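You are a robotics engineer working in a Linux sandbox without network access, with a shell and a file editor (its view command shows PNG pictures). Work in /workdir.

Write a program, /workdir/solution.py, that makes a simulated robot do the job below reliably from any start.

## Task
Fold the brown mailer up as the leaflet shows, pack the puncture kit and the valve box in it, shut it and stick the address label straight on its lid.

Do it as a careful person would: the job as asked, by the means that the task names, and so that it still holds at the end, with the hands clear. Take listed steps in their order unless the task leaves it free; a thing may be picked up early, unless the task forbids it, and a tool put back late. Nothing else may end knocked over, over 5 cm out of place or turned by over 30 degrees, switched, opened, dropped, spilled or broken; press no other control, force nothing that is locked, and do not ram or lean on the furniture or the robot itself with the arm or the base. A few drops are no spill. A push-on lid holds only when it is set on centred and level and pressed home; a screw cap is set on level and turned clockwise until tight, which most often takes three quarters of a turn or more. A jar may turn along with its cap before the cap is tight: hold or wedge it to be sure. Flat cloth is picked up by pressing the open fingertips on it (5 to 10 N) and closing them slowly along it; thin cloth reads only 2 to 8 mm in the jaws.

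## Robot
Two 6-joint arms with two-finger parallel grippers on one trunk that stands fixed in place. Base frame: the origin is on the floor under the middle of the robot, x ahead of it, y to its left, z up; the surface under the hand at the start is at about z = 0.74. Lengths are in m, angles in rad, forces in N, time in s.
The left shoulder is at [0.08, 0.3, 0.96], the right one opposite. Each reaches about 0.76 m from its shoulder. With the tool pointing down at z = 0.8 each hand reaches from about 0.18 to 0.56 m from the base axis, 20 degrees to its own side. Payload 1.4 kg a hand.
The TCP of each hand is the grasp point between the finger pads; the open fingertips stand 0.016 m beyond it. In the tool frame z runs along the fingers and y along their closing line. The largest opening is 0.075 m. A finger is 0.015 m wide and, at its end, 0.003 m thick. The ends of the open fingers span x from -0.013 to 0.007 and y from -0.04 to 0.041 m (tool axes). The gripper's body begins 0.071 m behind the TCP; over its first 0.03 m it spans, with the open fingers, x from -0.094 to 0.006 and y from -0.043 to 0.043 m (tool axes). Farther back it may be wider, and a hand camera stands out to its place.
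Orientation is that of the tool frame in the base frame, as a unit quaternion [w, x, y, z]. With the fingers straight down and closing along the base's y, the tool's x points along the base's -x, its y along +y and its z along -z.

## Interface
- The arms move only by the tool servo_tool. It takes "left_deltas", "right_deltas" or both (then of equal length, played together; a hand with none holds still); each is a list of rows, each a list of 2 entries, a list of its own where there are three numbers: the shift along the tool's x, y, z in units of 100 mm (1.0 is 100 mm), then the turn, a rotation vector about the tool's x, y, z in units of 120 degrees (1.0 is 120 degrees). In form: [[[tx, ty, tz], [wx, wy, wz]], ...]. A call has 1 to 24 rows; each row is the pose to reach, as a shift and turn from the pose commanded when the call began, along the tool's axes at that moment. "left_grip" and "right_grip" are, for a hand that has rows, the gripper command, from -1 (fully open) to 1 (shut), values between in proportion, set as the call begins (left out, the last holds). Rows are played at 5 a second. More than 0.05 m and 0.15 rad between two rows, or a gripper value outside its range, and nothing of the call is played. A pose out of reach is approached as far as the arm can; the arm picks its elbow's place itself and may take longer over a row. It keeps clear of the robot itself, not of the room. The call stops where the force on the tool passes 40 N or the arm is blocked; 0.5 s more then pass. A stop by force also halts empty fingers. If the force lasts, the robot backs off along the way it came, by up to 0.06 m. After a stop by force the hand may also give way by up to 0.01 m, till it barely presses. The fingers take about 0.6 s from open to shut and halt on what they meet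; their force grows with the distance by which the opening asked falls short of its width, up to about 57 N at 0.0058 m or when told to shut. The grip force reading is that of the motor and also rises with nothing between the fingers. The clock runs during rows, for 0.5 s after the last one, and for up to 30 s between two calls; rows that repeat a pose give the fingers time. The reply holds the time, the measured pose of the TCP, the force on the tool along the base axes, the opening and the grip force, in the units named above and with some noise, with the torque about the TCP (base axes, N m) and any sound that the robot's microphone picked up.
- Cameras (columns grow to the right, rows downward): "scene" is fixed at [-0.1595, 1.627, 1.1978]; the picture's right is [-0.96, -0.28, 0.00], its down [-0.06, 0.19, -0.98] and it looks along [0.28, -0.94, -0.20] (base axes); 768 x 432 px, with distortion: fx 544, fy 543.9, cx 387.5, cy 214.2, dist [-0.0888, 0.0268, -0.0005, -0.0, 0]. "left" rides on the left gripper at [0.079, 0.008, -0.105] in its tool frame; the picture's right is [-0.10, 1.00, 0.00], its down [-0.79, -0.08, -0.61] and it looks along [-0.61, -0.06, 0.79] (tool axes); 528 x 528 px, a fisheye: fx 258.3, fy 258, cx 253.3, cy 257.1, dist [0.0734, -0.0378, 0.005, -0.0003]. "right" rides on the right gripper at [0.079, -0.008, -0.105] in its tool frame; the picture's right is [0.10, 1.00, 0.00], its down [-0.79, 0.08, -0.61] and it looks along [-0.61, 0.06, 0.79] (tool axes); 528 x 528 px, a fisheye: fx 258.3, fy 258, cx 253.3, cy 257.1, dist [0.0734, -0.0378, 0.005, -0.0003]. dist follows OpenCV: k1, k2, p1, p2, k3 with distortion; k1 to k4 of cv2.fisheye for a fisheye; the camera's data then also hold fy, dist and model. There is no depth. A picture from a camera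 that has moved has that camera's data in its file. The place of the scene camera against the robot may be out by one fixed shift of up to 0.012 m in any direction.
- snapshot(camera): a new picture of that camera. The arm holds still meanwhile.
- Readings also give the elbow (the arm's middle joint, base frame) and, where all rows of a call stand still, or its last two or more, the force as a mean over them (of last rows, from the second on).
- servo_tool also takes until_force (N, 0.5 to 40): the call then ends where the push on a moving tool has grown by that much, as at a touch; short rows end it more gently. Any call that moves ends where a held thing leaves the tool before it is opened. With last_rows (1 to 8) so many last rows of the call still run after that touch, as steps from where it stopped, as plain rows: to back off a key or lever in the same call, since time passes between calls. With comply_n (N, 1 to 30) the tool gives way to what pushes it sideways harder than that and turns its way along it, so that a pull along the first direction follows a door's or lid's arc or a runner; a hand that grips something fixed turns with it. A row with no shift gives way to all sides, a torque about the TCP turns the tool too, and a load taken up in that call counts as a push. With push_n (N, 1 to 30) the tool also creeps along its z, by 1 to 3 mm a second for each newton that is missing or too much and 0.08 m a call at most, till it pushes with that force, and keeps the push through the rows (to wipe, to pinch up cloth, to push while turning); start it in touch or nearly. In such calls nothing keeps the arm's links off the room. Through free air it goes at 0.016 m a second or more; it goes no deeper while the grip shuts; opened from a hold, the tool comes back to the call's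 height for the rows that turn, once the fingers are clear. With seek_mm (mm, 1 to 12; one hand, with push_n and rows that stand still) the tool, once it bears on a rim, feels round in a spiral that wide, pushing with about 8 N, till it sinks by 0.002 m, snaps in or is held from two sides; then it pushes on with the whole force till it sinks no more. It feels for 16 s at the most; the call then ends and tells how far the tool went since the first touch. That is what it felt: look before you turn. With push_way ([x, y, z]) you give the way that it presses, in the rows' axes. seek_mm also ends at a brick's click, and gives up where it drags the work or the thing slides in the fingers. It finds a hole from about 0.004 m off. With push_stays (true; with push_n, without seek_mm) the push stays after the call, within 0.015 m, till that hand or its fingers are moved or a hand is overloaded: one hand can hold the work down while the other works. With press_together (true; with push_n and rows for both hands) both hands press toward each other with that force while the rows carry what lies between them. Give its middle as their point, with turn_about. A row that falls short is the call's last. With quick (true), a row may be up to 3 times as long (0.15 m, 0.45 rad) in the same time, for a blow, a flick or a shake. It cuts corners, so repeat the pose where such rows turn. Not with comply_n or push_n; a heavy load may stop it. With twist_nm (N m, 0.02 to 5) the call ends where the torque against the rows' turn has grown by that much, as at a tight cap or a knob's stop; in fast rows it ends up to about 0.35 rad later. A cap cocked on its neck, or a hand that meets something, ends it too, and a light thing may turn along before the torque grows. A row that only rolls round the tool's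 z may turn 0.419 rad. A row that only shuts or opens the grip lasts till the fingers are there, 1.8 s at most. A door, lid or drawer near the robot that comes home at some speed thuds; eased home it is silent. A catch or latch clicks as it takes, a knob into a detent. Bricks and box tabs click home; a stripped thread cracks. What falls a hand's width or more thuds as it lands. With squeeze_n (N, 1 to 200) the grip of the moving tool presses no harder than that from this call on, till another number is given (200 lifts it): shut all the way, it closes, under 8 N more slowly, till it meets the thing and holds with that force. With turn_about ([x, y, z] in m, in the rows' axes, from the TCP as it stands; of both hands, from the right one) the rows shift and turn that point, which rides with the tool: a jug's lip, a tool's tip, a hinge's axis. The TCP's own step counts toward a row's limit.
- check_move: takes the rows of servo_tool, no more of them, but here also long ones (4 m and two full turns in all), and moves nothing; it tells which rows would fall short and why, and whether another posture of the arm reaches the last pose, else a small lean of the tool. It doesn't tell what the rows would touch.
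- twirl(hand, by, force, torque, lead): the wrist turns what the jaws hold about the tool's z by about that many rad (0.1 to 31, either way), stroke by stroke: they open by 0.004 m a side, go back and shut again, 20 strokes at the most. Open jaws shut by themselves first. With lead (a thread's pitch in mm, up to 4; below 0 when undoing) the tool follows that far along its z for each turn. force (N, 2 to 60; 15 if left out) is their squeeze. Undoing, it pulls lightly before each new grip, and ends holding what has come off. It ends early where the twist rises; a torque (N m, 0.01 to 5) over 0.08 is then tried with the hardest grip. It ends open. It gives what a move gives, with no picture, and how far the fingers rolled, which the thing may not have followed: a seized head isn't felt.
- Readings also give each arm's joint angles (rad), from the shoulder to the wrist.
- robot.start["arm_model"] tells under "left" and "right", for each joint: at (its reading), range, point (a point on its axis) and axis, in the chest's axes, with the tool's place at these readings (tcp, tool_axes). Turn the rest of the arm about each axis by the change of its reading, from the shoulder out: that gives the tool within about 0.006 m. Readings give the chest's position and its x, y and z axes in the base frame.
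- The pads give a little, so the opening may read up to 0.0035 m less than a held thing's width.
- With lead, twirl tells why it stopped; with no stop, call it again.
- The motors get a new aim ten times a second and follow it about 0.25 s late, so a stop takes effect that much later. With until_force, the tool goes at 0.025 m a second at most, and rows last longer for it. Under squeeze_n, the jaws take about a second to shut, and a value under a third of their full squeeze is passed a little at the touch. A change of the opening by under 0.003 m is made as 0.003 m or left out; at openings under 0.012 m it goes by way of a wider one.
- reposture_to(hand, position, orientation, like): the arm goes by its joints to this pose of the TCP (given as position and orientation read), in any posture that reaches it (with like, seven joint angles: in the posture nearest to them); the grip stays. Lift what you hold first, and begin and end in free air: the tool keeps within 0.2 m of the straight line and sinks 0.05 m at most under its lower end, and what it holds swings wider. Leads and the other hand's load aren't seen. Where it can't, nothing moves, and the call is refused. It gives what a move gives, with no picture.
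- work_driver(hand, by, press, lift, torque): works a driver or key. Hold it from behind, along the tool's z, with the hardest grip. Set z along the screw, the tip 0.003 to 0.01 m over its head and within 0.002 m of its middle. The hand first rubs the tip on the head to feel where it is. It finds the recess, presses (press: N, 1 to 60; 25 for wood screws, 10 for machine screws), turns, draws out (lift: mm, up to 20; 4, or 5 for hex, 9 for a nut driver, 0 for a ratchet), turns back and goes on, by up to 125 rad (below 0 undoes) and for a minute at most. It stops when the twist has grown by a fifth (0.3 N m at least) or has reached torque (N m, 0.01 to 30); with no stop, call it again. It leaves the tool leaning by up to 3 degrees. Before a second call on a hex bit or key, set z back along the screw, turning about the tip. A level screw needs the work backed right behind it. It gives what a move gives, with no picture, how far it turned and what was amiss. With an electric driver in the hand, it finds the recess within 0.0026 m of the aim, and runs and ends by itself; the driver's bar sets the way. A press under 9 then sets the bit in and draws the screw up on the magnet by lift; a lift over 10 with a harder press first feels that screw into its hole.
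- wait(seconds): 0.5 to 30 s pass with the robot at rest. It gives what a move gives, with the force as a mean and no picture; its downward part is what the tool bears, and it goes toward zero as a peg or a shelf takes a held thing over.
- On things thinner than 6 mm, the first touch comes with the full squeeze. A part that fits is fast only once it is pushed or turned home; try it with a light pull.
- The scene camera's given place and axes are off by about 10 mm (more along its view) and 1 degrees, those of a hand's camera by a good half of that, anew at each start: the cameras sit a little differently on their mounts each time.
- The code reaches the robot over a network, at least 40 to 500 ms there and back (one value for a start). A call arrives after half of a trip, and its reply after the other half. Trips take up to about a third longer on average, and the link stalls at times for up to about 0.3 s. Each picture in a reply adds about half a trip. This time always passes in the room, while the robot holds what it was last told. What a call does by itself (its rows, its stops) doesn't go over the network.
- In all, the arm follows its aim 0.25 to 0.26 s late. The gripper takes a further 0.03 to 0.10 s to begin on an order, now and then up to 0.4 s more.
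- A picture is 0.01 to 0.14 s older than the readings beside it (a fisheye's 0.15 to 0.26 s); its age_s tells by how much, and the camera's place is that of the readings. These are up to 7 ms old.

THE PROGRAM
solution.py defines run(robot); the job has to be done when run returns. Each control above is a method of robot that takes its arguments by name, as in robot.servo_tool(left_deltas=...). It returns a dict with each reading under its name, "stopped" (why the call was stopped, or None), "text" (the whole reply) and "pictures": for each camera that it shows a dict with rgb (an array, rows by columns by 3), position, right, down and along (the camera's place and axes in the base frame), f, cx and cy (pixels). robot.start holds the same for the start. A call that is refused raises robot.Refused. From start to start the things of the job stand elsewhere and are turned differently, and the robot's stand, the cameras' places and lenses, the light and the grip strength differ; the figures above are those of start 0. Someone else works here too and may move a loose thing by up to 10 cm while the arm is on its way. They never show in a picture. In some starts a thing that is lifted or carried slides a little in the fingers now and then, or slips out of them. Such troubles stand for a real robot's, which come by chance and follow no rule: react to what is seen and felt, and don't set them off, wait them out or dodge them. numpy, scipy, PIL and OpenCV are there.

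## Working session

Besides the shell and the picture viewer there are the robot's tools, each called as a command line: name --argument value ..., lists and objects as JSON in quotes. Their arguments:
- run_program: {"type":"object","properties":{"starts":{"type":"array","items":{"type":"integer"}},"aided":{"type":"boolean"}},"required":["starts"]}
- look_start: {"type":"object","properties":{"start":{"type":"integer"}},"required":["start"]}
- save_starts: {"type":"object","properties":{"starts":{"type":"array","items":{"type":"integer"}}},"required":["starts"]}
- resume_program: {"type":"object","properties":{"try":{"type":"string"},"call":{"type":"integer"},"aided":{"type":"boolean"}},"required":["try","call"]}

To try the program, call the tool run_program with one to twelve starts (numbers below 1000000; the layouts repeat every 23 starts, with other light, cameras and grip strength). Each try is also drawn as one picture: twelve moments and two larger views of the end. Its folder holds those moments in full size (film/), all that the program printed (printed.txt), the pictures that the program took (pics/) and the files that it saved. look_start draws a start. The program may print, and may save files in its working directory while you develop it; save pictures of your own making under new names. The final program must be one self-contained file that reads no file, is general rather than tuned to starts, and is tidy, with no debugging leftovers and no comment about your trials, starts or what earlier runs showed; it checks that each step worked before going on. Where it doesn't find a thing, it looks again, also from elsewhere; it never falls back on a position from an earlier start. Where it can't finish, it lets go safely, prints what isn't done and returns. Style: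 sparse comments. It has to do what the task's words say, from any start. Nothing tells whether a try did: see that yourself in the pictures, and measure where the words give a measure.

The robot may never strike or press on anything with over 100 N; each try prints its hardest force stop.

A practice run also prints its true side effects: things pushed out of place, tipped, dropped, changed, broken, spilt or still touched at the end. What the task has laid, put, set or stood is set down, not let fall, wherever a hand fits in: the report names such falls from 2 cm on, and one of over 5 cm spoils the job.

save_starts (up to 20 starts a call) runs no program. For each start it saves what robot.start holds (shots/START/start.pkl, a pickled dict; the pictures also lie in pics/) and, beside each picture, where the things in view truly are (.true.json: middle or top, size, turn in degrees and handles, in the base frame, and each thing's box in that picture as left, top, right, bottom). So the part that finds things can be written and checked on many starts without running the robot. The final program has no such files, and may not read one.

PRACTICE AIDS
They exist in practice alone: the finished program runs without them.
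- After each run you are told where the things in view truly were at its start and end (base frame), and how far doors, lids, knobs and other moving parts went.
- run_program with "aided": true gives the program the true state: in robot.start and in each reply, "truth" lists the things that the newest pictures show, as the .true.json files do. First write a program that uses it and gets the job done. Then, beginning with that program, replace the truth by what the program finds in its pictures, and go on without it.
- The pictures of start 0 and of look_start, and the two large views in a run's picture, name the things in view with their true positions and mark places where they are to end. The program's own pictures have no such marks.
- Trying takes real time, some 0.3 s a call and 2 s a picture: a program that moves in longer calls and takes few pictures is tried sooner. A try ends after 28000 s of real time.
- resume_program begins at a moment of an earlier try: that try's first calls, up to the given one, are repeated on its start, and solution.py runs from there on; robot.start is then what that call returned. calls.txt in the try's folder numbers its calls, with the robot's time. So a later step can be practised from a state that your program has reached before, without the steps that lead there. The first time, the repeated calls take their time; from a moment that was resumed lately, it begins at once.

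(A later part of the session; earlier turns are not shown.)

```bash
cd /workdir/dev; cat p1_arm.py
```

```text
"""Fold the mailer, pack it, shut it and label it."""
import re
from collections import Counter, namedtuple
from copy import copy
from functools import cached_property, partial
from heapq import heappop, heappush
from itertools import product

import cv2
import numpy as np
from scipy.ndimage import map_coordinates
from scipy.optimize import minimize
from scipy.sparse import coo_matrix
from scipy.sparse.csgraph import dijkstra
from scipy.spatial.transform import Rotation

MM = 1e-3
TABLE = 0.74
HANDS = ("left", "right")
UP = np.array([0.0, 0.0, 1.0])
DOWN = np.diag([-1.0, 1.0, -1.0])
SLACK = np.zeros((2, 3))


class Snag(Exception):
    """A move didn't go as planned."""


class Moved(Snag):
    """A thing is no longer where the plan had it."""


class Missing(Snag):
    """A thing has to be looked for."""


class GiveUp(Exception):
    """The job can't be finished."""


def vec(*a):
    return np.array(a, float)


def norm(v):
    return np.linalg.norm(v, axis=-1)


def unit(v):
    return v / np.maximum(norm(v), 1e-12)[..., None]


def about(k, angle):
    """Rotation matrices about axis k, for one angle or an array of them."""
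    i, j = (k + 1) % 3, (k + 2) % 3
    R = np.zeros(np.shape(angle) + (3, 3))
    R[..., k, k] = 1
    R[..., i, i] = R[..., j, j] = np.cos(angle)
    R[..., j, i] = np.sin(angle)
    R[..., i, j] = -R[..., j, i]
    return R


rx, ry, rz = (partial(about, k) for k in range(3))


def apply(R, v):
    return (R @ v[..., None])[..., 0]


def rot(w):
    return cv2.Rodrigues(np.asarray(w, float))[0]


def rotvec(R):
    return Rotation.from_matrix(R).as_rotvec()


rad, deg = np.radians, np.degrees


def polar(angle):
    return vec(np.cos(rad(angle)), np.sin(rad(angle)))


def wrench(force, at=(0, 0, 0)):
    """A force, and its torque about the point from which at is measured."""
    return np.array([force, np.cross(at, force)], float)


def tool(heading=0.0, pitch=0.0, lean=0.0):
    """Fingers down, the gripper's bulge toward heading; pitch swings the fingertips that way, lean to its left."""
    return rz(rad(heading)) @ rx(rad(lean)) @ ry(-rad(pitch)) @ DOWN


# ---------------------------------------------------------------- arms

UPPER, FORE, BEND, WRIST = 0.264, 0.25224, 0.24017, 0.0739
TIP = vec(0, 0, 0.016)
HAND = vec(0.044, 0, 0.1666) + TIP
LOW = vec(-2.58, -1.535, 0.035, -1.535, 0.035, -2.059)
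HIGH = vec(3.02, 2.059, 3.054, 1.535, 3.106, 2.059)
STIFFNESS = vec(80, 80, 80, 14, 20, 10)
# The give beyond the motors, which the readings don't show.
FLEX = vec(1.3, 1.3, 2, 13, 15, 10) * 1e-3
FRICTION = vec(4.2, 12, 10, 6.5, 5.5, 6) * 1e-3
# Per arm: joint offsets, sag, backlash, camera shift, camera turn.
CAL_MEAN = np.r_[np.zeros(6), FLEX, 3e-3, 1e-3, 1e-3, 3e-3, 2e-3, 7e-3, np.zeros(6)]
CAL_SD = np.r_[[0.03] * 6, 1e-5, 1e-3, 2e-3, 8e-3, 0.01, 6e-3, [2e-3] * 5, 3e-3, [3.5e-3] * 3, [7e-3] * 3]


def foot(side):
    return vec(0.06, 0.3 * side, 0.96)


def chain(side, q):
    """A point on each joint's axis, the axes, and the tool's orientation; side is 1 (left) or -1 (right)."""
    Z = rz(-side * q[..., 0])
    shoulder = foot(side) + 0.02 * Z[..., 0]
    elbow = shoulder + UPPER * (Z @ ry(q[..., 1]))[..., 2]
    knuckle = elbow + FORE * (Z @ ry(q[..., 1] + q[..., 2] - BEND))[..., 2]
    A = Z @ ry(q[..., 1] + q[..., 2] + q[..., 3])
    wrist = knuckle + WRIST * A[..., 2]
    R = A @ rx(-side * (q[..., 4] - np.pi / 2)) @ rz(-side * q[..., 5])
    points = np.stack([shoulder - 0.02 * Z[..., 0], shoulder, elbow, knuckle, wrist, wrist], -2)
    return points, np.stack([-side * Z[..., 2], Z[..., 1], Z[..., 1], Z[..., 1], -side * A[..., 0], -side * R[..., 2]], -2), R


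def forward(side, q):
    """Fingertip pose for joint angles q."""
    points, _, R = chain(side, q)
    return points[..., 5, :] + R @ HAND, R


def inverse(side, tip, R):
    """Joint angles for a fingertip pose; the elbow is left straight where it is out of reach."""
    w = tip - R @ HAND - foot(side)
    heading = np.arctan2(w[..., 1], w[..., 0])
    B = rz(-heading) @ R
    c = np.arctan2(B[..., 0, 2], B[..., 2, 2]) % (2 * np.pi)
    C = ry(-c) @ B
    r, z = norm(w[..., :2]) - 0.02 - WRIST * np.sin(c), w[..., 2] - WRIST * np.cos(c)
    e = np.arccos(np.clip((r * r + z * z - UPPER ** 2 - FORE ** 2) / (2 * UPPER * FORE), -1, 1))
    a = np.arctan2(r, z) - np.arctan2(FORE * np.sin(e), UPPER + FORE * np.cos(e))
    return np.stack([-side * heading, a, e + BEND, c - a - e - BEND,
                     np.pi / 2 - side * np.arctan2(-C[..., 1, 2], C[..., 2, 2]),
                     -side * np.arctan2(-C[..., 0, 1], C[..., 0, 0])], -1)


def leeway(q):
    """How far the joints are from their stops and the elbow from straight, in rad."""
    return np.minimum(np.minimum(q - LOW, HIGH - q).min(-1), (q[..., 2] - BEND) / 4 - 0.02)


def joint_axes(side, q):
    return chain(side, q)[:2]


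def jacobian(side, q, point):
    points, axes = joint_axes(side, q)
    return np.cross(axes, point - points).T


def joint_loads(side, q, push):
    points, axes, R = chain(side, q)
    lever = (points[..., 5, :] + R @ HAND)[..., None, :] - points
    return (axes * (np.cross(lever, push[..., :1, :]) + push[..., 1:, :])).sum(-1)


def gravity_torque(side, q):
    points, axes = joint_axes(side, q)
    tip, R = forward(side, q)
    centres = [(points[k] + points[k + 1]) / 2 for k in (1, 2, 3)] + [points[4], tip + R @ vec(-0.044, 0, -0.126)]
    torque = np.zeros(6)
    for k, (mass, centre) in enumerate(zip((1.47, 0.98, 0.47, 0.4, 0.8), centres)):
        torque[:k + 2] += 9.81 * mass * np.cross(axes, centre - points)[:k + 2, 2]
    return torque


class Arm:
    def __init__(self, name, start):
        self.name, self.side = name, 1 if name == "left" else -1
        self.cal = CAL_MEAN.copy()
        self.way = np.zeros(6)
        self.bias = np.zeros(6)
        self.lead = np.zeros(6)
        self.push, self.load = SLACK, np.zeros(6)
        self.grip, self.adrift, self.cargo = -1.0, False, None
        model, picture = start["arm_model"][name], start["pictures"][name]
        R = Rotation.from_matrix(np.array(model["tool_axes"]).T).as_matrix()
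        tip = np.array(model["tcp"]) + vec(0, 0, 0.96) + R @ TIP
        self.command = tip, R
        self.q = inverse(self.side, tip, R)
        self.aim = self.command
        view = View(picture)
        self.mount = R.T @ (view.p - tip), R.T @ view.R
        self.read(start)

    def read(self, reply):
        q = np.array(reply[self.name + "_joint angles"])[[0, 1, 3, 4, 5, 6]]
        tip, R = forward(self.side, q)
        tcp = tip - R @ TIP
        J = jacobian(self.side, q, tcp)
        q = q + J.T @ np.linalg.solve(J @ J.T + 0.02 * np.eye(3), np.array(reply[self.name + "_position"]) - tcp)
        step = q - self.q
        self.way = np.clip(self.way + np.where(np.abs(step) > 0.0015, step / 0.005, 0), -1, 1)
        self.q = q
        self.gap = reply[self.name + "_finger_gap"]
        self.force = np.array(reply[self.name + "_force"])

    def slack(self, q, way, cal=None):
        """True joint angles less those read."""
        cal = self.cal if cal is None else cal
        return cal[:6] - cal[6:12] * gravity_torque(self.side, q) - cal[12:18] * way

    @property
    def pose(self):
        return forward(self.side, self.q + self.slack(self.q, self.way) - FLEX * self.load)

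    @property
    def tip(self):
        return self.pose[0]

    def reaches(self, tip, R, margin=0.1):
        return leeway(inverse(self.side, tip, R)) > margin

    def joints_for(self, tip, R):
        q = inverse(self.side, tip, R)
        if leeway(q) < -0.019:
            raise Snag(f"the {self.name} hand can't reach {np.round(tip, 3)}")
        return q - self.slack(q, 0)

    def commands(self, poses, pushes):
        """Commanded poses that make the soft, sticky joints follow the given true poses."""
        wanted = [self.joints_for(*self.aim)] + [self.joints_for(*pose) for pose in poses]
        out = []
        for k, (pose, push) in enumerate(zip(poses, pushes), 1):
            self.lead = np.clip(self.lead + (wanted[k] - wanted[k - 1]) / 0.001, -1, 1)
            self.load = joint_loads(self.side, wanted[k], push)
            q = wanted[k] + self.lead * (0.9 * FRICTION + self.cal[12:18]) + self.bias + self.load * (1 / STIFFNESS + FLEX)
            out.append(np.clip(q, LOW + 0.004, HIGH - 0.004))
        self.aim, self.push = poses[-1], pushes[-1]
        return [forward(self.side, q) for q in out]

    def rows(self, commands):
        tip0, R0 = self.command
        tcp0 = tip0 - R0 @ TIP
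        return [[list(R0.T @ (tip - R @ TIP - tcp0) / 0.1), list(rotvec(R0.T @ R) / rad(120))] for tip, R in commands]

    def relax(self):
        """Aim at where the hand is."""
        self.push, self.load, self.lead = SLACK, np.zeros(6), np.zeros(6)
        self.aim = self.pose

    def lose_command(self):
        """After a call that was cut short, the command lies about where the arm is."""
        self.command, self.adrift = forward(self.side, self.q), True

    def shortfall(self, way):
        """The further force along way that would bring the fingertip to its aim."""
        give = ((jacobian(self.side, self.q, self.aim[0]).T @ way) ** 2 / STIFFNESS).sum()
        return (self.aim[0] - self.tip) @ way / give

    def miss(self):
        """Joint angles still to go to the aim."""
        return self.joints_for(*self.aim) + self.cal[12:18] * self.way - self.q


def resample(tracks, speed, rest=1):
    """Equal-length tracks of (tip, R, push) waypoints, cut into rows that ease in and out."""
    spans = np.full(len(tracks[0]) - 1, 1e-3)
    for track in tracks:
        for k, (a, b) in enumerate(zip(track, track[1:])):
            spans[k] = max(spans[k], norm(b[0] - a[0]) / (speed / 5), norm(rotvec(a[1].T @ b[1])) / min(speed + 0.03, 0.11),
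                           norm(b[2] - a[2]) @ vec(0.4, 5))
    marks = np.r_[0, np.cumsum(spans)]
    ramp = min(speed / 0.03, marks[-1] ** 0.5)
    count = int(np.ceil(marks[-1] + ramp))
    pace = np.minimum(1, np.minimum(np.arange(count) + 1, count - np.arange(count)) / (ramp + 1))
    along = np.r_[np.cumsum(pace) / pace.sum() * marks[-1], [marks[-1]] * rest]
    out = []
    for track in tracks:
        rows = []
        for s in along:
            k = min(np.searchsorted(marks, s, side="right") - 1, len(spans) - 1)
            t, a, b = (s - marks[k]) / spans[k], track[k], track[k + 1]
            rows.append((a[0] + t * (b[0] - a[0]), a[1] @ rot(t * rotvec(a[1].T @ b[1])), a[2] + t * (b[2] - a[2])))
        out.append(rows)
    return out


class Body:
    """Both arms, moved in true fingertip poses."""

    def __init__(self, robot):
        self.robot = robot
        self.left, self.right = self.arms = [Arm(name, robot.start) for name in HANDS]
        self.reply, self.clicks = robot.start, 0

    def take(self, reply):
        for arm in self.arms:
            arm.read(reply)
        self.reply = reply
        self.clicks += reply["text"].count("click")

    def play(self, paths, speed=0.12, grips=None, rest=1, **options):
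        """paths: arm -> waypoints (tip, R[, push]); a push is the wrench that the fingertip is to exert."""
        arms = list(paths)
        tracks = [[(*arm.aim, arm.push)] + [(w[0], w[1], w[2] if len(w) > 2 else SLACK) for w in paths[arm]]
                  for arm in arms]
        commands = {arm: arm.commands([r[:2] for r in rows], [r[2] for r in rows])
                    for arm, rows in zip(arms, resample(tracks, speed, rest))}
        for arm, grip in (grips or {}).items():
            arm.grip = float(np.clip(grip, -1, 1))
        return self.send(commands, **options)

    def send(self, commands, again=3, strict=True, **options):
        count = len(next(iter(commands.values())))
        for part in np.array_split(np.arange(count), -(-count // 24)):
            call = dict(options)
            for arm, poses in commands.items():
                call[arm.name + "_deltas"] = arm.rows([poses[k] for k in part])
                call[arm.name + "_grip"] = arm.grip
                arm.command = poses[part[-1]]
            self.take(self.robot.servo_tool(**call))
            trace(self, list(commands))  # DEV
            stopped = self.reply["stopped"]
            row = re.search(r"row (\d+).*left the tool", stopped or "")
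            if row and again and all(arm.cargo is None for arm in self.arms):
                return self.send(self.rejoin(commands, part[min(int(row[1]), len(part)) - 1]), again - 1, strict, **options)
            if stopped:
                for arm in self.arms:
                    arm.lose_command()
                    arm.relax()
                raise Snag(stopped)
            short = re.findall(r"short by ([\d.]+) m and ([\d.]+) rad", self.reply["text"])
            if strict and any(float(shift) > 0.015 or float(turn) > 0.12 for shift, turn in short):
                self.send(self.bridge({arm: forward(arm.side, arm.q) for arm in commands}), strict=False)
                for arm in commands:
                    arm.relax()
                raise Snag("out of reach")

    def bridge(self, goals):
        """Rows that lead each arm's command to its goal."""
        tracks = resample([[(*arm.command, SLACK), (*goal, SLACK)] for arm, goal in goals.items()], 0.06, 0)
        return {arm: [row[:2] for row in rows] for arm, rows in zip(goals, tracks)}

    def rejoin(self, commands, row):
        """A stop has reset both arms' commands: the rows that lead back to them and go on from the given one."""
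        rest = {arm: commands[arm][row:] if arm in commands else [arm.command] for arm in self.arms}
        for arm in self.arms:
            arm.lose_command()
        back, count = self.bridge({arm: rows[0] for arm, rows in rest.items()}), max(map(len, rest.values()))
        return {arm: back[arm] + (rest[arm] * count)[:count] for arm in self.arms}

    def resync(self, arm):
        """In free air: make the robot's commanded pose the one that is reckoned with here."""
        tip, R = arm.command = forward(arm.side, arm.q)
        self.take(self.robot.reposture_to(hand=arm.name, position=list(tip - R @ TIP), like=self.reply[arm.name + "_joint angles"],
                                          orientation=list(np.roll(Rotation.from_matrix(R).as_quat(), 1))))
        arm.aim, arm.bias, arm.adrift = arm.pose, np.zeros(6), False

    def move(self, arm, tip, R=None, push=(0, 0, 0), grip=None, **options):
        R = arm.aim[1] if R is None else R
        return self.play({arm: [(tip, R, wrench(push))]}, grips=None if grip is None else {arm: grip}, **options)

    def shift(self, arm, by, **options):
        return self.move(arm, arm.aim[0] + by, **options)

    def settle(self, *arms, within=2.5 * MM, tries=2):
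        """In free air: nudge each joint on through its friction till the fingertip is at its aim."""
        for _ in range(tries):
            commands = {}
            for arm in arms:
                if norm(arm.tip - arm.aim[0]) < within:
                    continue
                miss = arm.miss()
                moving = np.abs(miss) > 0.0012
                onward = moving & (np.sign(miss) == np.sign(arm.lead))
                arm.bias = np.clip(arm.bias + np.where(onward, 0.8, 0.4 * moving) * miss, -0.012, 0.012)
                arm.lead = np.where(moving, np.sign(miss), arm.lead)
                commands[arm] = arm.commands([arm.aim], [arm.push]) * 2
            if not commands:
                break
            self.send(commands)

    def rebase(self, arm, cal):
        """A new calibration; the aim is renamed so that the arm stays put."""
        q = arm.joints_for(*arm.aim)
        arm.cal = cal
        arm.aim = forward(arm.side, q + arm.slack(q, 0))
```

```bash
cd /workdir/dev; cat p4_plan.py; cat p0_dev.py x_common.py; cat /workdir/tmp/ed.py; cat lg.sh
```

```text
# ---------------------------------------------------------------- choosing how to do a step

# A fingertip pose in the mailer's frame, with the jaws' gap and the force to exert.
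Key = namedtuple("Key", "tip R gap push")
Plan = namedtuple("Plan", "score step arm way seat")
TILTS = np.array([tool(*a) for a in product(range(0, 360, 30), (-20, 0, 20, 40), (-45, -30, -15, 0, 15, 30, 45))])
TURNS = np.arccos(np.clip((np.einsum("aij,bij->ab", TILTS, TILTS) - 1) / 2, -1, 1))
ENOUGH = 0.02


def stacked(keys):
    return Key(*map(np.array, zip(*keys)))


def pick(keys, index):
    return Key(*(a[index] for a in keys))


def placed(key, pose):
    """The key's fingertip pose in the room, for a mailer at pose (x, y, yaw)."""
    turn = rz(pose[..., 2])
    return apply(turn, key.tip) + pose[..., :3] * vec(1, 1, 0) + TABLE * UP, turn @ key.R


def stylus(point, R, push=(0, 0, 0)):
    """The shut fingers with their lowest corner at point (mm)."""
    corner = -6 * np.tanh(20 * R[..., 2:, 0]) * R[..., 0]
    return Key((np.asarray(point) - corner) * MM, R, 0.0, wrench(push))


def bent(state, **angles):
    state = state.copy()
    for name, angle in angles.items():
        state[2 + INDEX[name]] = rad(angle)
    return state


def local_shape(state):
    return Shape(np.r_[0, 0, 0, state[3:]])


def from_card(centres, states, without=(), skip=0):
    """Room between balls in the mailer's frame and the card in any of the states; skip leaves the fingertips out."""
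    keep = np.flatnonzero((np.arange(centres.shape[-2]) >= FINGERS) | (np.arange(centres.shape[-2]) % (FINGERS // 2) >= skip))
    points = centres[..., keep, :] + TABLE * UP
    near = np.min([card_distance(local_shape(state), points, without) for state in states], 0)
    return (np.minimum(near, points[..., 2] - TABLE) - RADII[keep]).min(-1)


def ease_at(room, arm, keys, pose):
    """The room that an arm has at the keys, and the balls that it fills; those of its links as they are commanded."""
    q = inverse(arm.side, *placed(keys, pose))
    told = q + joint_loads(arm.side, q, keys.push @ rz(-pose[..., 2])) * (1 / STIFFNESS + FLEX)
    centres, as_told = balls(arm.side, q, keys.gap), balls(arm.side, told, keys.gap)
    ease = np.minimum.reduce([0.1 * leeway(q), 0.1 * leeway(told) + 0.01, room.free(centres),
                              (SHELF.distance(as_told) - SHELF_MARGIN - RADII).min(-1)])
    return ease, np.where(LINK[:, None], as_told, centres)


def links_from_card(centres, state, pose):
    return (card_distance(Shape(np.r_[pose[:3], state[3:]]), centres[..., LINK, :]) - RADII[LINK]).min(-1)


class Step:
    """One piece of work: the ways to go about it, the keys of each, and how the other hand may hold the mailer."""
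    hold, angle, after = None, None, {}
    # The room that it wants, and poses of the mailer (x, y, yaw in degrees) near which it tends to have it.
    need, spots = 0.016, [(0.42, 0.04, -90)]

    def offer(self, ways, keys, states, merit, choices=60):
        """Keep the ways for which the mailer itself leaves most room; each key goes with a state of the mailer."""
        best = np.argsort(-merit)[:min(choices, (merit > 0).sum() + 1)]
        self.ways, self.keys, self.states, self.merit = [ways[k] for k in best], pick(keys, best), states, merit[best]

    def ease(self, room, arm, keys, pose):
        ease, centres = ease_at(room, arm, keys, pose)
        links = [links_from_card(centres[:, k], state, pose) for k, state in enumerate(self.states)]
        return np.minimum(ease, np.transpose(links)), centres

    def candidates(self, room, arm, pose):
        ease, centres = self.ease(room, arm, self.keys, pose)
        return [(min(e, ENOUGH, m) + 0.1 * (min(e, 0.05) + m), arm, *rest)
                for e, m, *rest in zip(ease.min(1), self.merit, self.ways, centres)]

    def best(self, room, pose, least=-1):
        """The plan with most room; below least, its score is only an upper bound."""
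        found = [way for arm in room.body.arms for way in self.candidates(room, arm, pose)]
        best, seats = Plan(-1, self, None, None, None), {}
        for score, arm, way, worker in sorted([(room.swayed(f[0]), *f[1:]) for f in found], key=lambda f: -f[0])[:10]:
            seat = None
            if self.hold and score > max(best.score, least):
                if arm not in seats:
                    seats[arm] = self.hold.seats(room, room.other(arm), pose, self.states[::2])
                some, ease, centres = seats[arm]
                ease = room.swayed(np.min([ease] + [apart(centres, pose) for pose in worker], 0))
                seat = self.hold.ways[some[ease.argmax()]]
                score = min(score, min(ease.max(), ENOUGH) + 0.2 * ease.max())
            if score > best.score:
                best = Plan(score, self, arm, way, seat)
        return best

    def perform(self, job, arm, way, seat):
        holder = job.room.other(arm)
        job.park(arm if self.hold else holder)
        if self.hold:
            self.hold.take(job, holder, seat)
        self.do(job, arm, way, seat)
        job.eyes.expect(10, **self.after)
        if self.hold:
            job.park(arm)
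            self.hold.release(job, holder, seat)


class Either:
    """Steps that do the same; whichever has most room is taken."""

    def __init__(self, *steps):
        self.steps, self.need, self.spots = steps, steps[0].need, steps[0].spots

    def best(self, room, pose, least=-1):
        return max((step.best(room, pose, least) for step in self.steps), key=lambda plan: plan.score)


class Hold(Step):
    """Ways for a hand to keep the mailer in place; the last key of each is the one that is held."""

    def seats(self, room, arm, pose, states):
        ease, centres = ease_at(room, arm, self.keys, pose)
        ease = np.minimum(ease.min(1), self.merit)
        some = np.argsort(-ease)[:250]
        links = [links_from_card(centres[some, -1], state, pose) for state in states]
        return some, np.min([ease[some]] + links, 0), centres[some, -1]


# ---------------------------------------------------------------- where to put the mailer

GRID = np.stack(np.meshgrid(np.arange(0.27, 0.64, 0.015), np.arange(-0.245, 0.36, 0.015), rad(np.arange(-180, 180, 7.5)),
                            indexing="ij"), -1)


def wrap(angle):
    return (angle + np.pi) % (2 * np.pi) - np.pi


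def between(a, b, count):
    step = b - a
    step[2] = wrap(step[2])
    return a + np.linspace(0, 1, count)[:, None] * step


def travel(a, b):
    return norm((b - a)[..., :2]) + 0.15 * np.abs(wrap((b - a)[..., 2]))


def lack_of_room(steps, room, pose, enough=np.inf):
    """By how much the tightest of the steps falls short; the reckoning ends once that passes enough."""
    lack = -np.inf
    for step in steps:
        if lack < enough:
            lack = max(lack, step.need - step.best(room, pose, step.need - enough).score)
    return lack


class Floor:
    """The poses to which the mailer, folded as it is, can be slid without meeting anything."""

    def __init__(self, room, state):
        self.room, self.start = room, state[:3]
        shape, outside = local_shape(state), np.ones((400, 400), np.uint8)
        for R, t, outline in zip(shape.R, shape.t, OUTLINES):
            cv2.fillConvexPoly(outside, np.int32(np.round((outline @ R[:2, :2].T + t[:2]) / (2 * MM) + 200)), 0)
        self.field = cv2.distanceTransform(outside, cv2.DIST_L2, 5) * 2 * MM
        self.feet = vec(*product((-0.083, 0.083), (-0.062, 0.062), [0]), shape.at("back", 0, 116) * vec(1, 1, 0))
        self.things = np.vstack([block.outline() for block in room.blocks.values()] + [vec(0.1, 0, 0)])
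        self.poses = np.vstack([GRID.reshape(-1, 3), self.start])
        clear = np.concatenate([self.clearance(part) for part in np.array_split(self.poses, 20)])
        index = np.arange(len(self.poses) - 1).reshape(GRID.shape[:3])
        near = np.flatnonzero(travel(self.start, self.poses) < 0.03)
        pairs = [(index[1:], index[:-1]), (index[:, 1:], index[:, :-1]), (index, np.roll(index, 1, 2)),
                 (near, np.full_like(near, len(self.poses) - 1))]
        a, b = (np.concatenate([pair[k].ravel() for pair in pairs]) for k in (0, 1))
        tight = np.minimum(clear[a], clear[b])
        a, b, tight = (v[tight > min(0.012, clear[-1] - 2 * MM)] for v in (a, b, tight))
        cost = (travel(self.poses[a], self.poses[b]) + 1e-6) * (1 + 200 * np.maximum(0.025 - tight, 0))
        self.cost, self.before = dijkstra(coo_matrix((cost, (a, b)), (len(clear),) * 2), False, len(clear) - 1, True)
        self.cost[:-1][clear[:-1] < 0.014] = np.inf

    def distance(self, poses, points):
        """From the card, with the mailer at each pose, to the nearest of the points."""
        local = (points - poses[..., None, :]) @ rz(poses[..., 2])
        cells = np.clip(np.round(local[..., :2] / (2 * MM) + 200).astype(int), 0, 399)
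        return self.field[cells[..., 1], cells[..., 0]].min(-1)

    def clearance(self, poses):
        feet = self.feet @ rz(-poses[..., 2]) + poses[..., None, :]
        return np.minimum(self.distance(poses, self.things), self.room.on_table(feet).min(-1) + 0.01)

    def way_to(self, goal):
        """Poses along a way to the goal, in as few straight slides as may be."""
        stops = [np.where(np.isfinite(self.cost), travel(goal, self.poses), np.inf).argmin()]
        while self.before[stops[-1]] >= 0:
            stops.append(self.before[stops[-1]])
        stops, way = self.poses[stops], [self.start]
        while len(stops) > 1:
            for k, stop in enumerate(stops[:-1]):
                leg = between(way[-1], stop, int(travel(way[-1], stop) / 0.008) + 2)
                if self.clearance(leg).min() > min(self.clearance(stops[k:]).min(), 0.025) - 3 * MM:
                    break
            way, stops = way + list(leg[1:]), stops[:k + 1]
        return np.array(way)

    def place_for(self, steps):
        """A pose at which the steps have room, or the roomiest found; poses near one that fails are tried late."""
        spots = np.array(steps[0].spots) * (1, 1, rad(1))
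        doubt = 0.3 * self.cost + travel(self.poses[:, None], spots).min(1)
        best = lack_of_room(steps, self.room, self.start), self.start
        for tries in range(150):
            k = doubt.argmin()
            if best[0] <= max(tries - 25, 0) * 0.08 * MM or not np.isfinite(doubt[k]):
                break
            lack = lack_of_room(steps, self.room, self.poses[k], best[0])
            log("    try", self.poses[k] * (1e3, 1e3, deg(1)), "lack %.1f" % (lack * 1e3))  # DEV
            if lack < max(best[0] - MM, 1e-9):
                best = lack, self.poses[k]
            doubt += (0.02 + 5 * min(lack, 0.02)) * np.exp(-(travel(self.poses, self.poses[k]) / 0.05) ** 2)
        return best[1]


# DEV-ONLY helpers
import pickle, time, sys
FRESH = []
np.set_printoptions(precision=1, suppress=True, linewidth=220)
LOG = open("log.txt", "w")
REC = []
TRUTH = {}
CALLS = [0]
def log(*a): print(*a, file=LOG, flush=True)
def trace(body, arms):
    r = body.reply
    sh = E.shape if "E" in globals() else None
    for arm in arms:
        p, R = arm.pose
        RM = rz(E.x[2])
        log(CALLS[0], arm.name[0], RM.T @ (p - [E.x[0], E.x[1], TABLE]) * 1e3, "e", RM.T @ (p - arm.aim[0]) * 1e3, "F", np.round(RM.T @ arm.force), "g %.1f/%.0f" % (arm.gap * 1e3, r[arm.name + "_grasp_force"]), ("w" + str(deg(RM.T @ rotvec(R @ arm.aim[1].T)))) if norm(rotvec(R @ arm.aim[1].T)) > 0.025 else "", angles(r) if arm is arms[-1] else "")
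        REC.append((CALLS[0], arm.name, inverse(arm.side, *arm.command), arm.q.copy(), arm.way.copy(), arm.lead.copy(), arm.push.copy(), arm.force.copy()))
    extra = [l for l in r["text"].split("\n") if not l.startswith(("time_s", "left_", "right_", "chest", "left joints", "stops so far", "right joints", "head pan"))]
    if extra or r["stopped"]: log("   !!", r["stopped"], extra)
TNAME = {"front wall": "front", "back wall": "back", "lid": "lid", "tuck flap": "tuck"}
for s_, e_ in (("right", "_r"), ("left", "_l")):
    for a_, b_ in (("front ear", "front_ear"), ("back ear", "back_ear"), ("outer wall", "outer"), ("wall top", "top"), ("inner wall", "inner"), ("lid wing", "wing")): TNAME[s_ + " " + a_] = b_ + e_
LASTT = {}
def angles(r):
    out = []
    for t in r.get("truth") or []:
        if t["name"][13:] in TNAME:
            k, v = TNAME[t["name"][13:]], round(t["now"])
            fine = k[:3] in ("top", "inn") and LASTT.get("top" + k[-2:], 0) > 60 and v > 60
            if fine: v = t["now"]
            if abs(LASTT.get(k, 0) - v) >= (0.25 if fine else 1): out.append(f"{k}={v}"); LASTT[k] = v
        elif t["name"] in ("brown mailer", "puncture kit", "valve box", "address label"):
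            v = (round(t["centre"][0] * 1e3), round(t["centre"][1] * 1e3), round(t["centre"][2] * 1e3), round(t["yaw"]), t["tilt"])
            if LASTT.get(t["name"]) != v: out.append(f"{t['name'].split()[-1]}={v}"); LASTT[t["name"]] = v
    return " ".join(out)
class Spy:
    def __init__(s, robot):
        s.robot = robot; s.start = robot.start; s.Refused = robot.Refused; s.note(robot.start)
    def note(s, r):
        FRESH.clear()
        for t in r.get("truth") or []:
            k = TNAME.get(t["name"][13:], t["name"]) if t["name"].startswith("brown") else t["name"]; TRUTH[k] = t; FRESH.append(k)
    def __getattr__(s, name):
        def call(**kw):
            r = getattr(s.robot, name)(**kw); CALLS[0] += 1; s.note(r)
            if name == "snapshot":
                log(CALLS[0], "snap", kw["camera"], angles(r))
            return r
        return call
def true_pose():
    t = TRUTH["brown mailer"]; return vec(t["centre"][0], t["centre"][1], rad(t["yaw"]))


RESUME = None
def tilt(R): return "b", np.round(-R[:, 2], 2).tolist(), "cam", np.round(R[:, 0], 2).tolist()
def describe(plan):
    def d(w):
        if w is None: return ""
        if isinstance(w, Key): return f"{np.round(w.tip.reshape(-1, 3)[0] * 1e3)} {hpl(w.R.reshape(-1, 3, 3)[0])}"
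        if isinstance(w, tuple) and len(w) == 4 and isinstance(w[0], tuple): return str(w[1:])
        if isinstance(w, tuple) and len(w) == 2 and isinstance(w[0], Key): return " ".join("%d/%d/%d" % hpl(R) for R in w[0].R[::2])
        if isinstance(w, np.ndarray): return str(hpl(w))
        if hasattr(w, "__dict__"): return str([v for k, v in vars(w).items() if np.isscalar(v)])
        return str([d(v) if hasattr(v, "__dict__") else v for v in w])
    return d(plan.way) + " seat " + d(plan.seat)
def hpl(R):
    h, l, p = Rotation.from_matrix(R @ DOWN.T).as_euler("ZXY", degrees=True); return round(h), round(-p), round(l)
def errors(job):
    x = job.eyes.x; t = true_pose() if "brown mailer" in TRUTH else x[:3]
    bad = {k: (round(job.eyes.angle(k)), round(TRUTH[k]["now"])) for k in NAMES[1:] if k in FRESH and abs(job.eyes.angle(k) - TRUTH[k]["now"]) > 2.5}
    return "off", (x[:2] - t[:2]) * 1e3, "%.1f" % deg(wrap(x[2] - t[2])), bad
def report(job, share, views=()):
    log("  fit %.2f" % share, [int(v.expected.sum()) for v in views], *errors(job))
def sync(job, before, share):
    if TRUTH: peek()
    log("  SEEN %.2f" % share, job.state[:3] * (1e3, 1e3, deg(1)), {k: round(job.eyes.angle(k)) for k, i in list(INDEX.items())[1:] if abs(job.eyes.angle(k) - deg(before[2 + i])) > 2}, *errors(job), "clicks", job.body.clicks)
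    true = bent(job.state, **{k: TRUTH[k]["now"] for k in NAMES[1:] if k in TRUTH})
    pickle.dump(dict(sync=true, seen=job.state, before=before, truth=dict(TRUTH)), open("s_%04d.pkl" % CALLS[0], "wb"))
def record(eyes, view, picture):
    if not CALLS[0]: return
    d = {k: v for k, v in vars(view).items() if k not in ("rgb", "arm", "clear", "backdrop")}
    pickle.dump(dict(view=d, side=view.arm.side, mount=view.arm.mount, png=cv2.imencode(".png", np.asarray(picture["rgb"]))[1], clear=np.packbits(view.clear),
                     x=eyes.x, P=eyes.P, truth=dict(TRUTH), fresh=list(FRESH), why=sys._getframe(2).f_code.co_name), open("v_%04d.pkl" % CALLS[0], "wb"))
def peek(camera="scene"):
    B.robot.snapshot(camera=camera)
def mark(name):
    J.body.robot = None
    for v in E.lens.values(): v.rgb = None
    import sys, types
    m = sys.modules.setdefault(Job.__module__, types.ModuleType(Job.__module__))
    for k, v in list(globals().items()):
        if isinstance(v, type) and not hasattr(m, k): setattr(m, k, v)
    pickle.dump((CALLS[0], J, dict(TRUTH), dict(LASTT)), open(name + ".pkl", "wb"))
    J.body.robot = SPY
    log("MARK", name, CALLS[0])
def run(robot):
    global B, E, J, SPY
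    SPY = Spy(robot)
    if RESUME:
        import base64, io
        class U(pickle.Unpickler):
            def find_class(s, m, n): return globals()[n] if n in globals() and not m.startswith("numpy") else super().find_class(m, n)
        CALLS[0], J, t, l = U(io.BytesIO(base64.b64decode(RESUME))).load()
        TRUTH.update(t); LASTT.update(l); J.body.robot = SPY
    else:
        J = Job(SPY)
    B, E = J.body, J.eyes
    try: main()
    finally: pickle.dump(REC, open('rec.pkl', 'wb'))
import os; os.chdir('/workdir/dev')
def sub(f,a,b,new):
    s=open(f).read(); assert s.count(a)==1,(f,a,s.count(a)); i=s.index(a); j=s.index(b,i) if b else len(s)
    open(f,'w').write(s[:i]+new+s[j:])
def rep(f,a,b,n=1):
    s=open(f).read(); assert s.count(a)==n,(f,a,s.count(a)); open(f,'w').write(s.replace(a,b))
#!/bin/bash
# lg.sh [from-pattern] [max lines]
d=$(ls -d /workdir/runs/* | sort | tail -1); [ -n "$3" ] && d=$(ls -d /workdir/runs/$3*)
awk -v p="${1:-.}" '$0 ~ p {f=1} f' $d/log.txt | grep -v "^ *route\| snap [a-z]* $" | cut -c1-190 | sed 's/  */ /g' | head -${2:-80}
```

```bash
cd /workdir/dev; ./lg.sh "PLAN Roll" 120 067; ./lg.sh "MARK m18" 70 066
```

```text
PLAN Roll inner_r 21.2 right [1, -15, 30] seat [(-25, -88), 1, -45]
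443 l [-26.5 -81.7 63.8] e [-1.5 -0.1 -1.3] F [1. 0. 1.] g 36.5/0 
 fit 0.98 [97] off [-4. 4.3] 0.2 {'top_l': (-3, 0), 'inner_l': (3, 0)}
445 l [-25.9 -81.9 63.8] e [-0.9 -0.3 -1.3] F [-0. 2. -1.] g 36.5/0 
446 l [-26. -68.3 26. ] e [-1. 1.1 -1.1] F [ 0. -1. 1.] g 36.5/0 
447 l [-25.2 -66. 27. ] e [-0.2 3.4 -0.1] F [ 1. -1. -0.] g 2.7/21 mailer=(423, 156, 742, -92, 0) back=91
448 l [-24.5 -58.9 28.3] e [0.5 3. 0.1] F [-1. -3. 2.] g 2.7/21 mailer=(423, 156, 741, -92, 0) front=88
449 r [218.9 -13.2 14. ] e [ 1. -3.4 -2.4] F [0. 1. 1.] g 0.0/39 
450 r [217.3 -9.9 16. ] e [-0.6 -0.1 -0.4] F [ 0. -0. -2.] g 0.0/40 
 fit 0.92 [150] off [-3.4 5.1] 0.6 {'top_r': (-3, 0), 'top_l': (-3, 0)}
452 r [218. -10.2 16. ] e [ 0.1 -0.4 -0.4] F [-1. 2. -2.] g 0.0/39 
453 r [212.3 -9.8 4.6] e [ 0.4 -0. -0.8] F [ 1. -1. 1.] g 0.0/40 
454 l [-25.2 -60.3 61. ] e [-0.2 1.5 -1.3] F [-0. -0. -2.] g 2.7/21 mailer=(421, 156, 758, -92, 15) front=74 back=90
455 r [194.9 -7.7 3.3] e [ 6. 2.1 -2.1] F [ 2. -1. 2.] g 0.0/39 mailer=(421, 157, 758, -92, 15) inner_r=-1 top_r=-1
456 l [-23.6 -60.8 29.7] e [1.4 1. 1.4] F [-1. -1. 13.] g 2.7/22 mailer=(421, 157, 742, -92, 0) inner_r=2 front=89 top_r=3 outer_r=5 back=89
457 r [193.8 -8. 11.2] e [0.2 1.8 0.3] F [ 0. 1. -0.] g 0.0/40 inner_r=3 top_r=4 outer_r=8
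458 r [182.1 -7.9 42.5] e [0.6 1.9 1.1] F [ 3. -1. -1.] g 0.0/39 inner_r=9 top_r=10 outer_r=19
459 r [160.3 -6.8 70.5] e [-1.8 3. 2.5] F [ 2. -1. -3.] g 9.9/0 inner_r=8 top_r=9 outer_r=42
460 r [144.8 -7.9 82.1] e [-0.1 1.9 0.5] F [ 0. 1. -1.] g 29.9/0 inner_r=7 top_r=8 outer_r=59
461 r [120.7 -8.3 88.8] e [-2.6 1.5 2.5] F [ 3. -1. -0.] g 49.7/0 outer_r=77
462 r [ 92. -10.4 81.8] e [-1.9 -0.6 0.3] F [ 4. -1. 2.] g 65.5/0 inner_r=12 top_r=14 outer_r=90 back_ear_r=90
463 r [73.9 -9.5 72.2] e [-2.3 0.3 0.8] F [ 3. -1. 3.] g 68.8/0 top_r=37 inner_r=14
464 r [65.6 -9.1 60.2] e [-2.8 0.7 -2.2] F [ 3. -0. 3.] g 65.7/1 top_r=64 inner_r=13
465 r [67.6 -9.3 42.2] e [ 3.9 0.5 -4.1] F [ 3. -1. 4.] g 57.8/0 mailer=(421, 157, 741, -92, 0) top_r=94.9 inner_r=16 outer_r=87 back_ear_r=89
466 r [73.2 -9.1 25.8] e [ 5.9 0.7 -2.5] F [ 2. -2. 3.] g 47.0/1 mailer=(421, 157, 742, -92, 0) front_ear_r=90 outer_r=88 inner_r=45 top_r=98.3 back_ear_r=90
467 r [76.8 -8.3 19.8] e [ 5.8 1.5 -2. ] F [ 1. -2. 2.] g 35.1/1 mailer=(421, 156, 742, -92, 0) outer_r=89 inner_r=60
468 r [74.6 -8.8 18.5] e [0. 1. 0.] F [ 2. -2. 2.] g 26.3/2 inner_r=61.8 top_r=97.9
469 r [ 74.5 -10.6 17. ] e [-0.5 -0.8 3. ] F [ 0. -1. 3.] g 26.3/1 mailer=(421, 156, 741, -92, 0) inner_r=60 top_r=98.2
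470 r [ 75. -10.4 16.9] e [ 0. -0.6 2.9] F [ 5. -2. 3.] g 22.7/15 mailer=(421, 156, 742, -92, 0) inner_r=72.1 outer_r=90 top_r=89.2
471 r [76.3 -9.5 17.2] e [-0.7 0.3 0.2] F [ 2. -0. 2.] g 21.2/15 inner_r=78.1 top_r=85.2
472 r [80.8 -9.7 17.4] e [3.8 0.1 0.4] F [-1. 1. 0.] g 8.6/33 mailer=(422, 156, 742, -92, 0) inner_r=105.3 top_r=75.0 back=88
473 r [80.9 -9.7 17.6] e [1.9 0.2 0.6] F [-3. 2. 1.] g 8.6/33 
474 r [80.9 -9.3 16.1] e [ 1.9 0.5 -0.9] F [-1. 1. 0.] g 13.7/0 inner_r=101.1 top_r=78.0
475 r [79.8 -8.7 27. ] e [ 0.8 1.1 -4. ] F [-0. -1. -1.] g 13.7/0 inner_r=100.5 top_r=78.6
476 r [81. -9. 27.2] e [ 2. 0.8 -3.8] F [-2. 1. 0.] g 9.0/26 inner_r=100.0 top_r=80.4
 !! None ['heard: click, click']
477 r [77.9 -6.2 31.3] e [-1.1 3.6 0.3] F [-2. 1. 10.] g 9.0/26 mailer=(422, 156, 741, -92, 0)
478 r [77.8 -5.7 30.7] e [-1.2 4.1 9.7] F [ 1. -2. 19.] g 9.0/26 
479 r [81.6 -8.5 25.8] e [2.6 1.3 4.8] F [ 2. -3. 6.] g 9.0/27 
480 r [81.2 -8.8 26.6] e [2.2 1.1 5.6] F [-0. 0. -0.] g 28.1/0 mailer=(422, 156, 742, -92, 0) inner_r=98.7
481 r [80.1 -7.8 76.9] e [ 1.1 2. -4.1] F [ 0. 0. -2.] g 28.1/0 
482 r [ 504. -134.6 229.1] e [-0.8 2.3 -0.9] F [-0. 2. 0.] g 28.1/0 
483 l [-23.4 -62.2 27.7] e [ 1.6 -0.4 -0.5] F [-1. -1. 2.] g 2.7/21 mailer=(422, 156, 741, -92, 0)
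484 l [-24.9 -62.3 26.5] e [ 0.1 -0.5 -1.7] F [-1. 0. -0.] g 39.8/0 
485 l [-24.6 -59.7 73.6] e [0.4 2.6 0.3] F [ 0. 0. -1.] g 39.8/0 
486 l [-45.3 -81.6 143.8] e [ 19.4 -47.7 -74.3] F [-1. -2. -2.] g 39.8/0 w[ 10.2 0.4 -87.5] 
487 l [-65. -34.6 219. ] e [-0.3 -0.6 0.8] F [-0. -1. -1.] g 39.8/0 
489 r [337.5 -11. 248.7] e [208.7 -7.3 -19.7] F [ 1. -2. -0.] g 28.1/0 w[-19.1 -19.6 -52.4] 
490 r [128.4 -1.9 268.5] e [-0.5 1.8 0.1] F [ 1. -3. -2.] g 28.1/0 
 amiss [] 0.9486692015209125
 SEEN 0.95 [419.4 160.2 -91.5] {'front': 89, 'back': 89, 'front_ear_r': 84, 'back_ear_r': 95, 'outer_r': 89, 'top_r': 88, 'inner_r': 91} off [-2.6 4.2] 0.5 {'top_r': (88, 80), 'top_l': (-3
 box puncture kit 0.37068995358237916
 box valve box 2.2813750672364432
MARK m19 492
PLAN Seat top_r 25.3 left (0, 8, 10) seat 
493 r [371.3 -23.7 245.4] e [-132.5 112.9 15.4] F [-0. 3. 1.] g 28.1/0 w[13.5 15.9 55.3] 
494 r [ 503. -134.8 229.4] e [-0.8 1.8 -0.6] F [1. 2. 1.] g 28.1/0 
495 l [ 5.3 -36.2 140.9] e [-73.7 -28.2 70.9] F [-1. 0. 0.] g 0.0/39 w[ -6.7 -14. 82.9] 
496 l [80.4 -6.8 70.4] e [1.4 1.2 0.4] F [ 1. -1. 0.] g 0.0/39 
 fit 0.93 [75] off [-2.9 4.1] 0.5 {'front_ear_r': (84, 90), 'top_r': (88, 80), 'inner_r': (91, 99)}
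498 l [80.4 -6.5 70.4] e [1.4 1.5 0.4] F [-1. -1. 0.] g 0.0/39 
499 l [79.8 -4.2 60.9] e [0.8 3.8 2.9] F [ 1. -0. 24.] g 0.0/39 top_r=94.0 inner_r=86.4
500 l [79.5 -7.6 77.4] e [ 0.5 0.4 -0.6] F [ 0. 1. -2.] g 0.0/39 top_r=92.8
501 l [-25.1 -56.1 97.8] e [ 74.1 -30.9 -26.3] F [ 1. 3. -0.] g 0.0/39 w[ 34.8 6.7 -99.1] 
502 l [-99.4 -26.4 123.3] e [-0.2 -1.2 -0.8] F [-0. 1. -0.] g 0.0/39 
504 r [ 44.8 -4.5 186.5] e [-0.3 1.4 1.4] F [ 3. -1. 1.] g 28.1/0 
 amiss [] 0.9851632047477745
 SEEN 0.99 [418.3 158.9 -91.5] {'inner_r': 93} off [-3.7 2.9] 0.5 {'top_r': (87, 93), 'top_l': (-3, 0), 'inner_l': (3, 0)} clicks 2
 box puncture kit 0
 box valve box 4.108603814700492
MARK m20 506
507 l [-100.5 -26. 123.4] e [-0.2 -1.4 -0.7] F [-1. 2. -1.] g 0.0/39 
508 r [ 42.9 -3.8 186.5] e [-0.8 1.2 1.5] F [ 3. -1. -1.] g 28.1/0 
509 l [-120. -96.2 180. ] e [ 57.2 56.8 -50. ] F [ 0. 1. -0.] g 0.0/39 w[ -7.4 -10.1 57.7] 
510 l [-177.7 -152.8 230.8] e [-0.6 0.2 0.8] F [0. 0. 0.] g 0.0/39 
511 r [326. 13.2 202. ] e [-176.6 148.4 -28. ] F [-2. 3. 0.] g 28.1/0 w[22.3 -3.4 -1. ] 
512 r [ 503.5 -133.8 229.5] e [ 0.9 1.4 -0.5] F [-1. 3. 0.] g 28.1/0 
MARK m18 442
PLAN Roll inner_r 21.2 right [1, -15, 30] seat [(-25, -88), 1, -45]
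443 l [-26.1 -82.1 64.2] e [-1.1 -0.4 -0.9] F [1. 0. 1.] g 36.5/0 
 fit 0.97 [98] off [-4. 4.4] 0.2 {'top_l': (-3, 0), 'inner_l': (3, 0)}
445 l [-25.7 -82.2 64. ] e [-0.7 -0.5 -1.1] F [-0. 2. -1.] g 36.5/0 
446 l [-26.2 -68.9 25.9] e [-1.2 0.5 -1.1] F [-0. -1. 1.] g 36.5/0 
447 l [-25.9 -65.8 26.9] e [-0.9 3.6 -0.1] F [ 1. -1. 1.] g 2.7/21 mailer=(423, 156, 742, -92, 0) back=91
448 l [-25.2 -58.8 28.7] e [-0.2 3.1 0.5] F [ 0. -2. 4.] g 2.7/22 w[ 1.4 -0.2 -0.3] mailer=(423, 156, 741, -92, 0) front=87
449 r [218.4 -13. 14.6] e [ 0.6 -3.2 -1.8] F [-0. 0. 2.] g 0.0/39 front=88
450 r [217.7 -8.3 15.7] e [-0.1 1.5 -0.6] F [-1. 0. 0.] g 0.0/39 
 fit 0.92 [146] off [-2.3 4.1] 0.3 {'top_r': (-3, 0), 'inner_r': (2, 0), 'top_l': (-3, 0)}
452 r [217.9 -11.1 14.7] e [ 0.1 -1.3 -1.7] F [-2. 2. -1.] g 0.0/40 
453 r [212. -9.9 5.1] e [ 0.1 -0.1 -0.3] F [ 2. -2. 1.] g 0.0/40 
454 l [-26. -60.7 60.5] e [-1. 1.1 -1.7] F [-1. 0. -1.] g 2.7/21 mailer=(422, 156, 758, -92, 15) front=74 back=90
455 r [194.5 -8.5 2.9] e [ 5.7 1.3 -2.5] F [ 4. -2. 2.] g 0.0/39 mailer=(422, 157, 758, -92, 14) inner_r=-1 front=75 top_r=-1
456 l [-24. -60.6 29.9] e [1. 1.2 1.7] F [-2. -0. 14.] g 2.7/22 mailer=(423, 157, 742, -92, 0) inner_r=2 front=89 top_r=2 outer_r=5 back=89
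457 r [193.2 -8.5 11.7] e [-0.5 1.3 0.8] F [-0. -0. 1.] g 0.0/39 inner_r=3 top_r=4 outer_r=8
458 r [182.9 -8.2 40.8] e [ 1.4 1.6 -0.7] F [ 2. -0. -2.] g 0.0/39 inner_r=9 top_r=10 outer_r=18
459 r [159.5 -6.9 71.4] e [-2.6 2.9 3.3] F [ 1. -1. -3.] g 9.9/0 inner_r=8 top_r=9 outer_r=42
460 r [144. -8.1 82.7] e [-1. 1.7 1.2] F [ 1. 1. -3.] g 29.9/0 inner_r=7 top_r=8 outer_r=59
461 r [120.9 -8.5 89.1] e [-2.4 1.3 2.9] F [ 3. -2. 0.] g 49.7/0 outer_r=76
462 r [ 91.7 -11.2 81.8] e [-2.2 -1.4 0.3] F [ 4. -1. 2.] g 65.5/0 inner_r=11 top_r=13 outer_r=90 back_ear_r=90
463 r [ 73.5 -10.1 71.6] e [-2.8 -0.3 0.2] F [1. 0. 2.] g 68.8/0 top_r=37 inner_r=14
464 r [65. -9.8 59.1] e [-3.4 -0. -3.4] F [ 2. -1. 3.] g 65.7/1 top_r=65 inner_r=13
465 r [ 67.5 -10.2 42. ] e [ 3.8 -0.4 -4.3] F [ 2. -2. 4.] g 57.8/0 mailer=(423, 157, 741, -92, 0) top_r=90 inner_r=23 outer_r=85 back_ear_r=89
466 r [ 74.2 -10.1 22.1] e [ 6.9 -0.3 -6.2] F [ 2. -2. 2.] g 47.0/0 mailer=(423, 157, 742, -92, 0) front_ear_r=90 outer_r=89 inner_r=50 top_r=98 back_ear_r=90
467 r [76.2 -8.8 18.8] e [ 5.3 1. -3. ] F [ 2. -1. 3.] g 35.1/1 mailer=(423, 156, 742, -92, 0) inner_r=61
468 r [74.3 -9.6 17.9] e [-0.3 0.2 -0.6] F [ 2. -2. 1.] g 26.3/1 mailer=(423, 155, 742, -92, 0)
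469 r [ 73.9 -11. 16.5] e [-1.1 -1.2 2.5] F [ 2. -0. 2.] g 26.3/1 inner_r=60
470 r [ 75. -10.5 16.7] e [ 0. -0.7 2.7] F [ 2. -2. 5.] g 22.7/14 mailer=(423, 155, 741, -92, 0) inner_r=71 outer_r=90 top_r=90
471 r [75.8 -9.9 17.3] e [-1.2 -0.1 0.3] F [-4. 1. -0.] g 21.4/13 inner_r=77 top_r=86
472 r [ 80.6 -10.4 17.5] e [ 3.6 -0.6 0.5] F [ 0. -0. 0.] g 8.6/28 mailer=(423, 156, 742, -92, 0) inner_r=110 top_r=70
473 r [ 81. -10. 17.5] e [ 2. -0.2 0.5] F [-2. 1. 1.] g 8.6/28 
474 r [80.4 -9.3 17.8] e [1.4 0.5 0.8] F [-1. 0. 0.] g 27.7/0 inner_r=109
475 r [80. -8.2 71.6] e [ 1. 1.6 -5.4] F [-1. 0. -1.] g 27.7/0 mailer=(423, 155, 742, -92, 0)
476 r [ 503.4 -134.2 228.5] e [-1. 1.6 -1.5] F [-1. 2. 1.] g 27.7/0 inner_r=108
477 l [-24.3 -62.2 28. ] e [ 0.7 -0.3 -0.2] F [-1. -1. 1.] g 2.7/22 mailer=(423, 155, 741, -92, 0)
478 l [-24.9 -62.7 27.4] e [ 0.1 -0.8 -0.9] F [0. 1. 0.] g 39.8/0 
479 l [-25.3 -60.8 73.6] e [-0.3 1.7 0.4] F [-0. -1. -2.] g 39.8/0 
480 l [ 80.8 -38.8 161.9] e [ 1. 0.5 -0.1] F [-0. 0. 0.] g 39.8/0 
482 r [218.9 -25.4 186.8] e [ 0.4 0.6 -1.8] F [0. 1. 2.] g 27.7/0 
 amiss [] 0.9344729344729344
 SEEN 0.93 [421.9 159.8 -91.9] {'front': 88, 'front_ear_r': 83, 'back_ear_r': 95, 'outer_r': 89, 'top_r': 89, 'inner_r': 91, 'front_ear_l': 93} off [-1.1 4.8] 0.1 {'top_r': (89, 70), 'inne
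 box puncture kit 0
 box valve box 0
MARK m19 484
PLAN Seat top_r 25.3 left (0, 8, 10) seat 
485 r [ 502.8 -133.6 227.5] e [-1.7 1.9 -2.5] F [-1. -1. -1.] g 27.7/0 
486 l [78.9 -7.3 70.3] e [-0.1 0.7 0.3] F [1. 0. 2.] g 0.0/39 
 fit 0.95 [73] off [-1.5 5. ] 0.2 {'front_ear_r': (83, 90), 'top_r': (89, 70), 'inner_r': (91, 108)}
488 l [79.6 -6.6 70.2] e [0.6 1.4 0.2] F [0. 0. 0.] g 0.0/39 
489 l [80. -4.5 63.2] e [1. 3.5 5.2] F [ 1. -1. 24.] g 0.0/39 inner_r=107
490 l [78.9 -6.4 76.6] e [-0.1 1.6 -1.4] F [ 0. 0. -0.] g 0.0/39 inner_r=108 front=88
491 l [ 49.4 -63.2 223.9] e [-0.2 0.2 0.4] F [-0. 0. -1.] g 0.0/39 
493 r [148.5 26. 188.2] e [ 0.3 -0.6 -0.8] F [ 2. -3. -1.] g 27.7/0 
 amiss [] 0.9689922480620154
 SEEN 0.97 [422. 159.3 -91.7] {'top_r': 96, 'back_ear_l': 90} off [-1. 4.3] 0.3 {'top_r': (96, 70), 'inner_r': (91, 108), 'back_ear_l': (90, 87)} clicks 0
 box puncture kit 0.6896861297371941
 box valve box 1.491404100095238
MARK m20 495
PLAN Roll inner_l 20.6 left [-1, 5, 30] seat [(25, -88), -1, 30]
496 l [-110.5 -93.4 231.4] e [65.5 64. 1.4] F [1. 2. 1.] g 0.0/39 w[ -0.4 0.6 -72.5] 
497 l [-177.7 -159.7 230.8] e [-1.7 -2.3 0.8] F [-1. 1. 0.] g 0.0/40 
498 r [ 22.5 -61.8 69.2] e [-2.5 1.7 1. ] F [ 2. -3. 1.] g 35.6/0 
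499 r [ 24.5 -62.8 68.1] e [-0.5 0.8 -0.1] F [-1. 2. -0.] g 35.6/0 
 fit 0.89 [171] off [-1.5 4.3] 0.3 {'top_r': (96, 70), 'inner_r': (92, 108), 'back_ear_l': (90, 87)}
501 r [ 24.3 -62.6 68.1] e [-0.7 1. -0.1] F [-1. 2. 1.] g 35.6/0 
502 r [ 26. -62.5 28. ] e [ 1. -0.3 -0.3] F [ 1. -1. 1.] g 35.6/0 
503 r [ 25.6 -62.7 25.9] e [ 0.6 -0.5 -2.3] F [ 0. -1. 2.] g 2.5/22 mailer=(423, 155, 742, -92, 0)
504 r [ 24.6 -62.1 27.3] e [-0.4 -0.2 -1. ] F [ 1. -2. 3.] g 2.5/22 mailer=(423, 155, 741, -92, 0)
```

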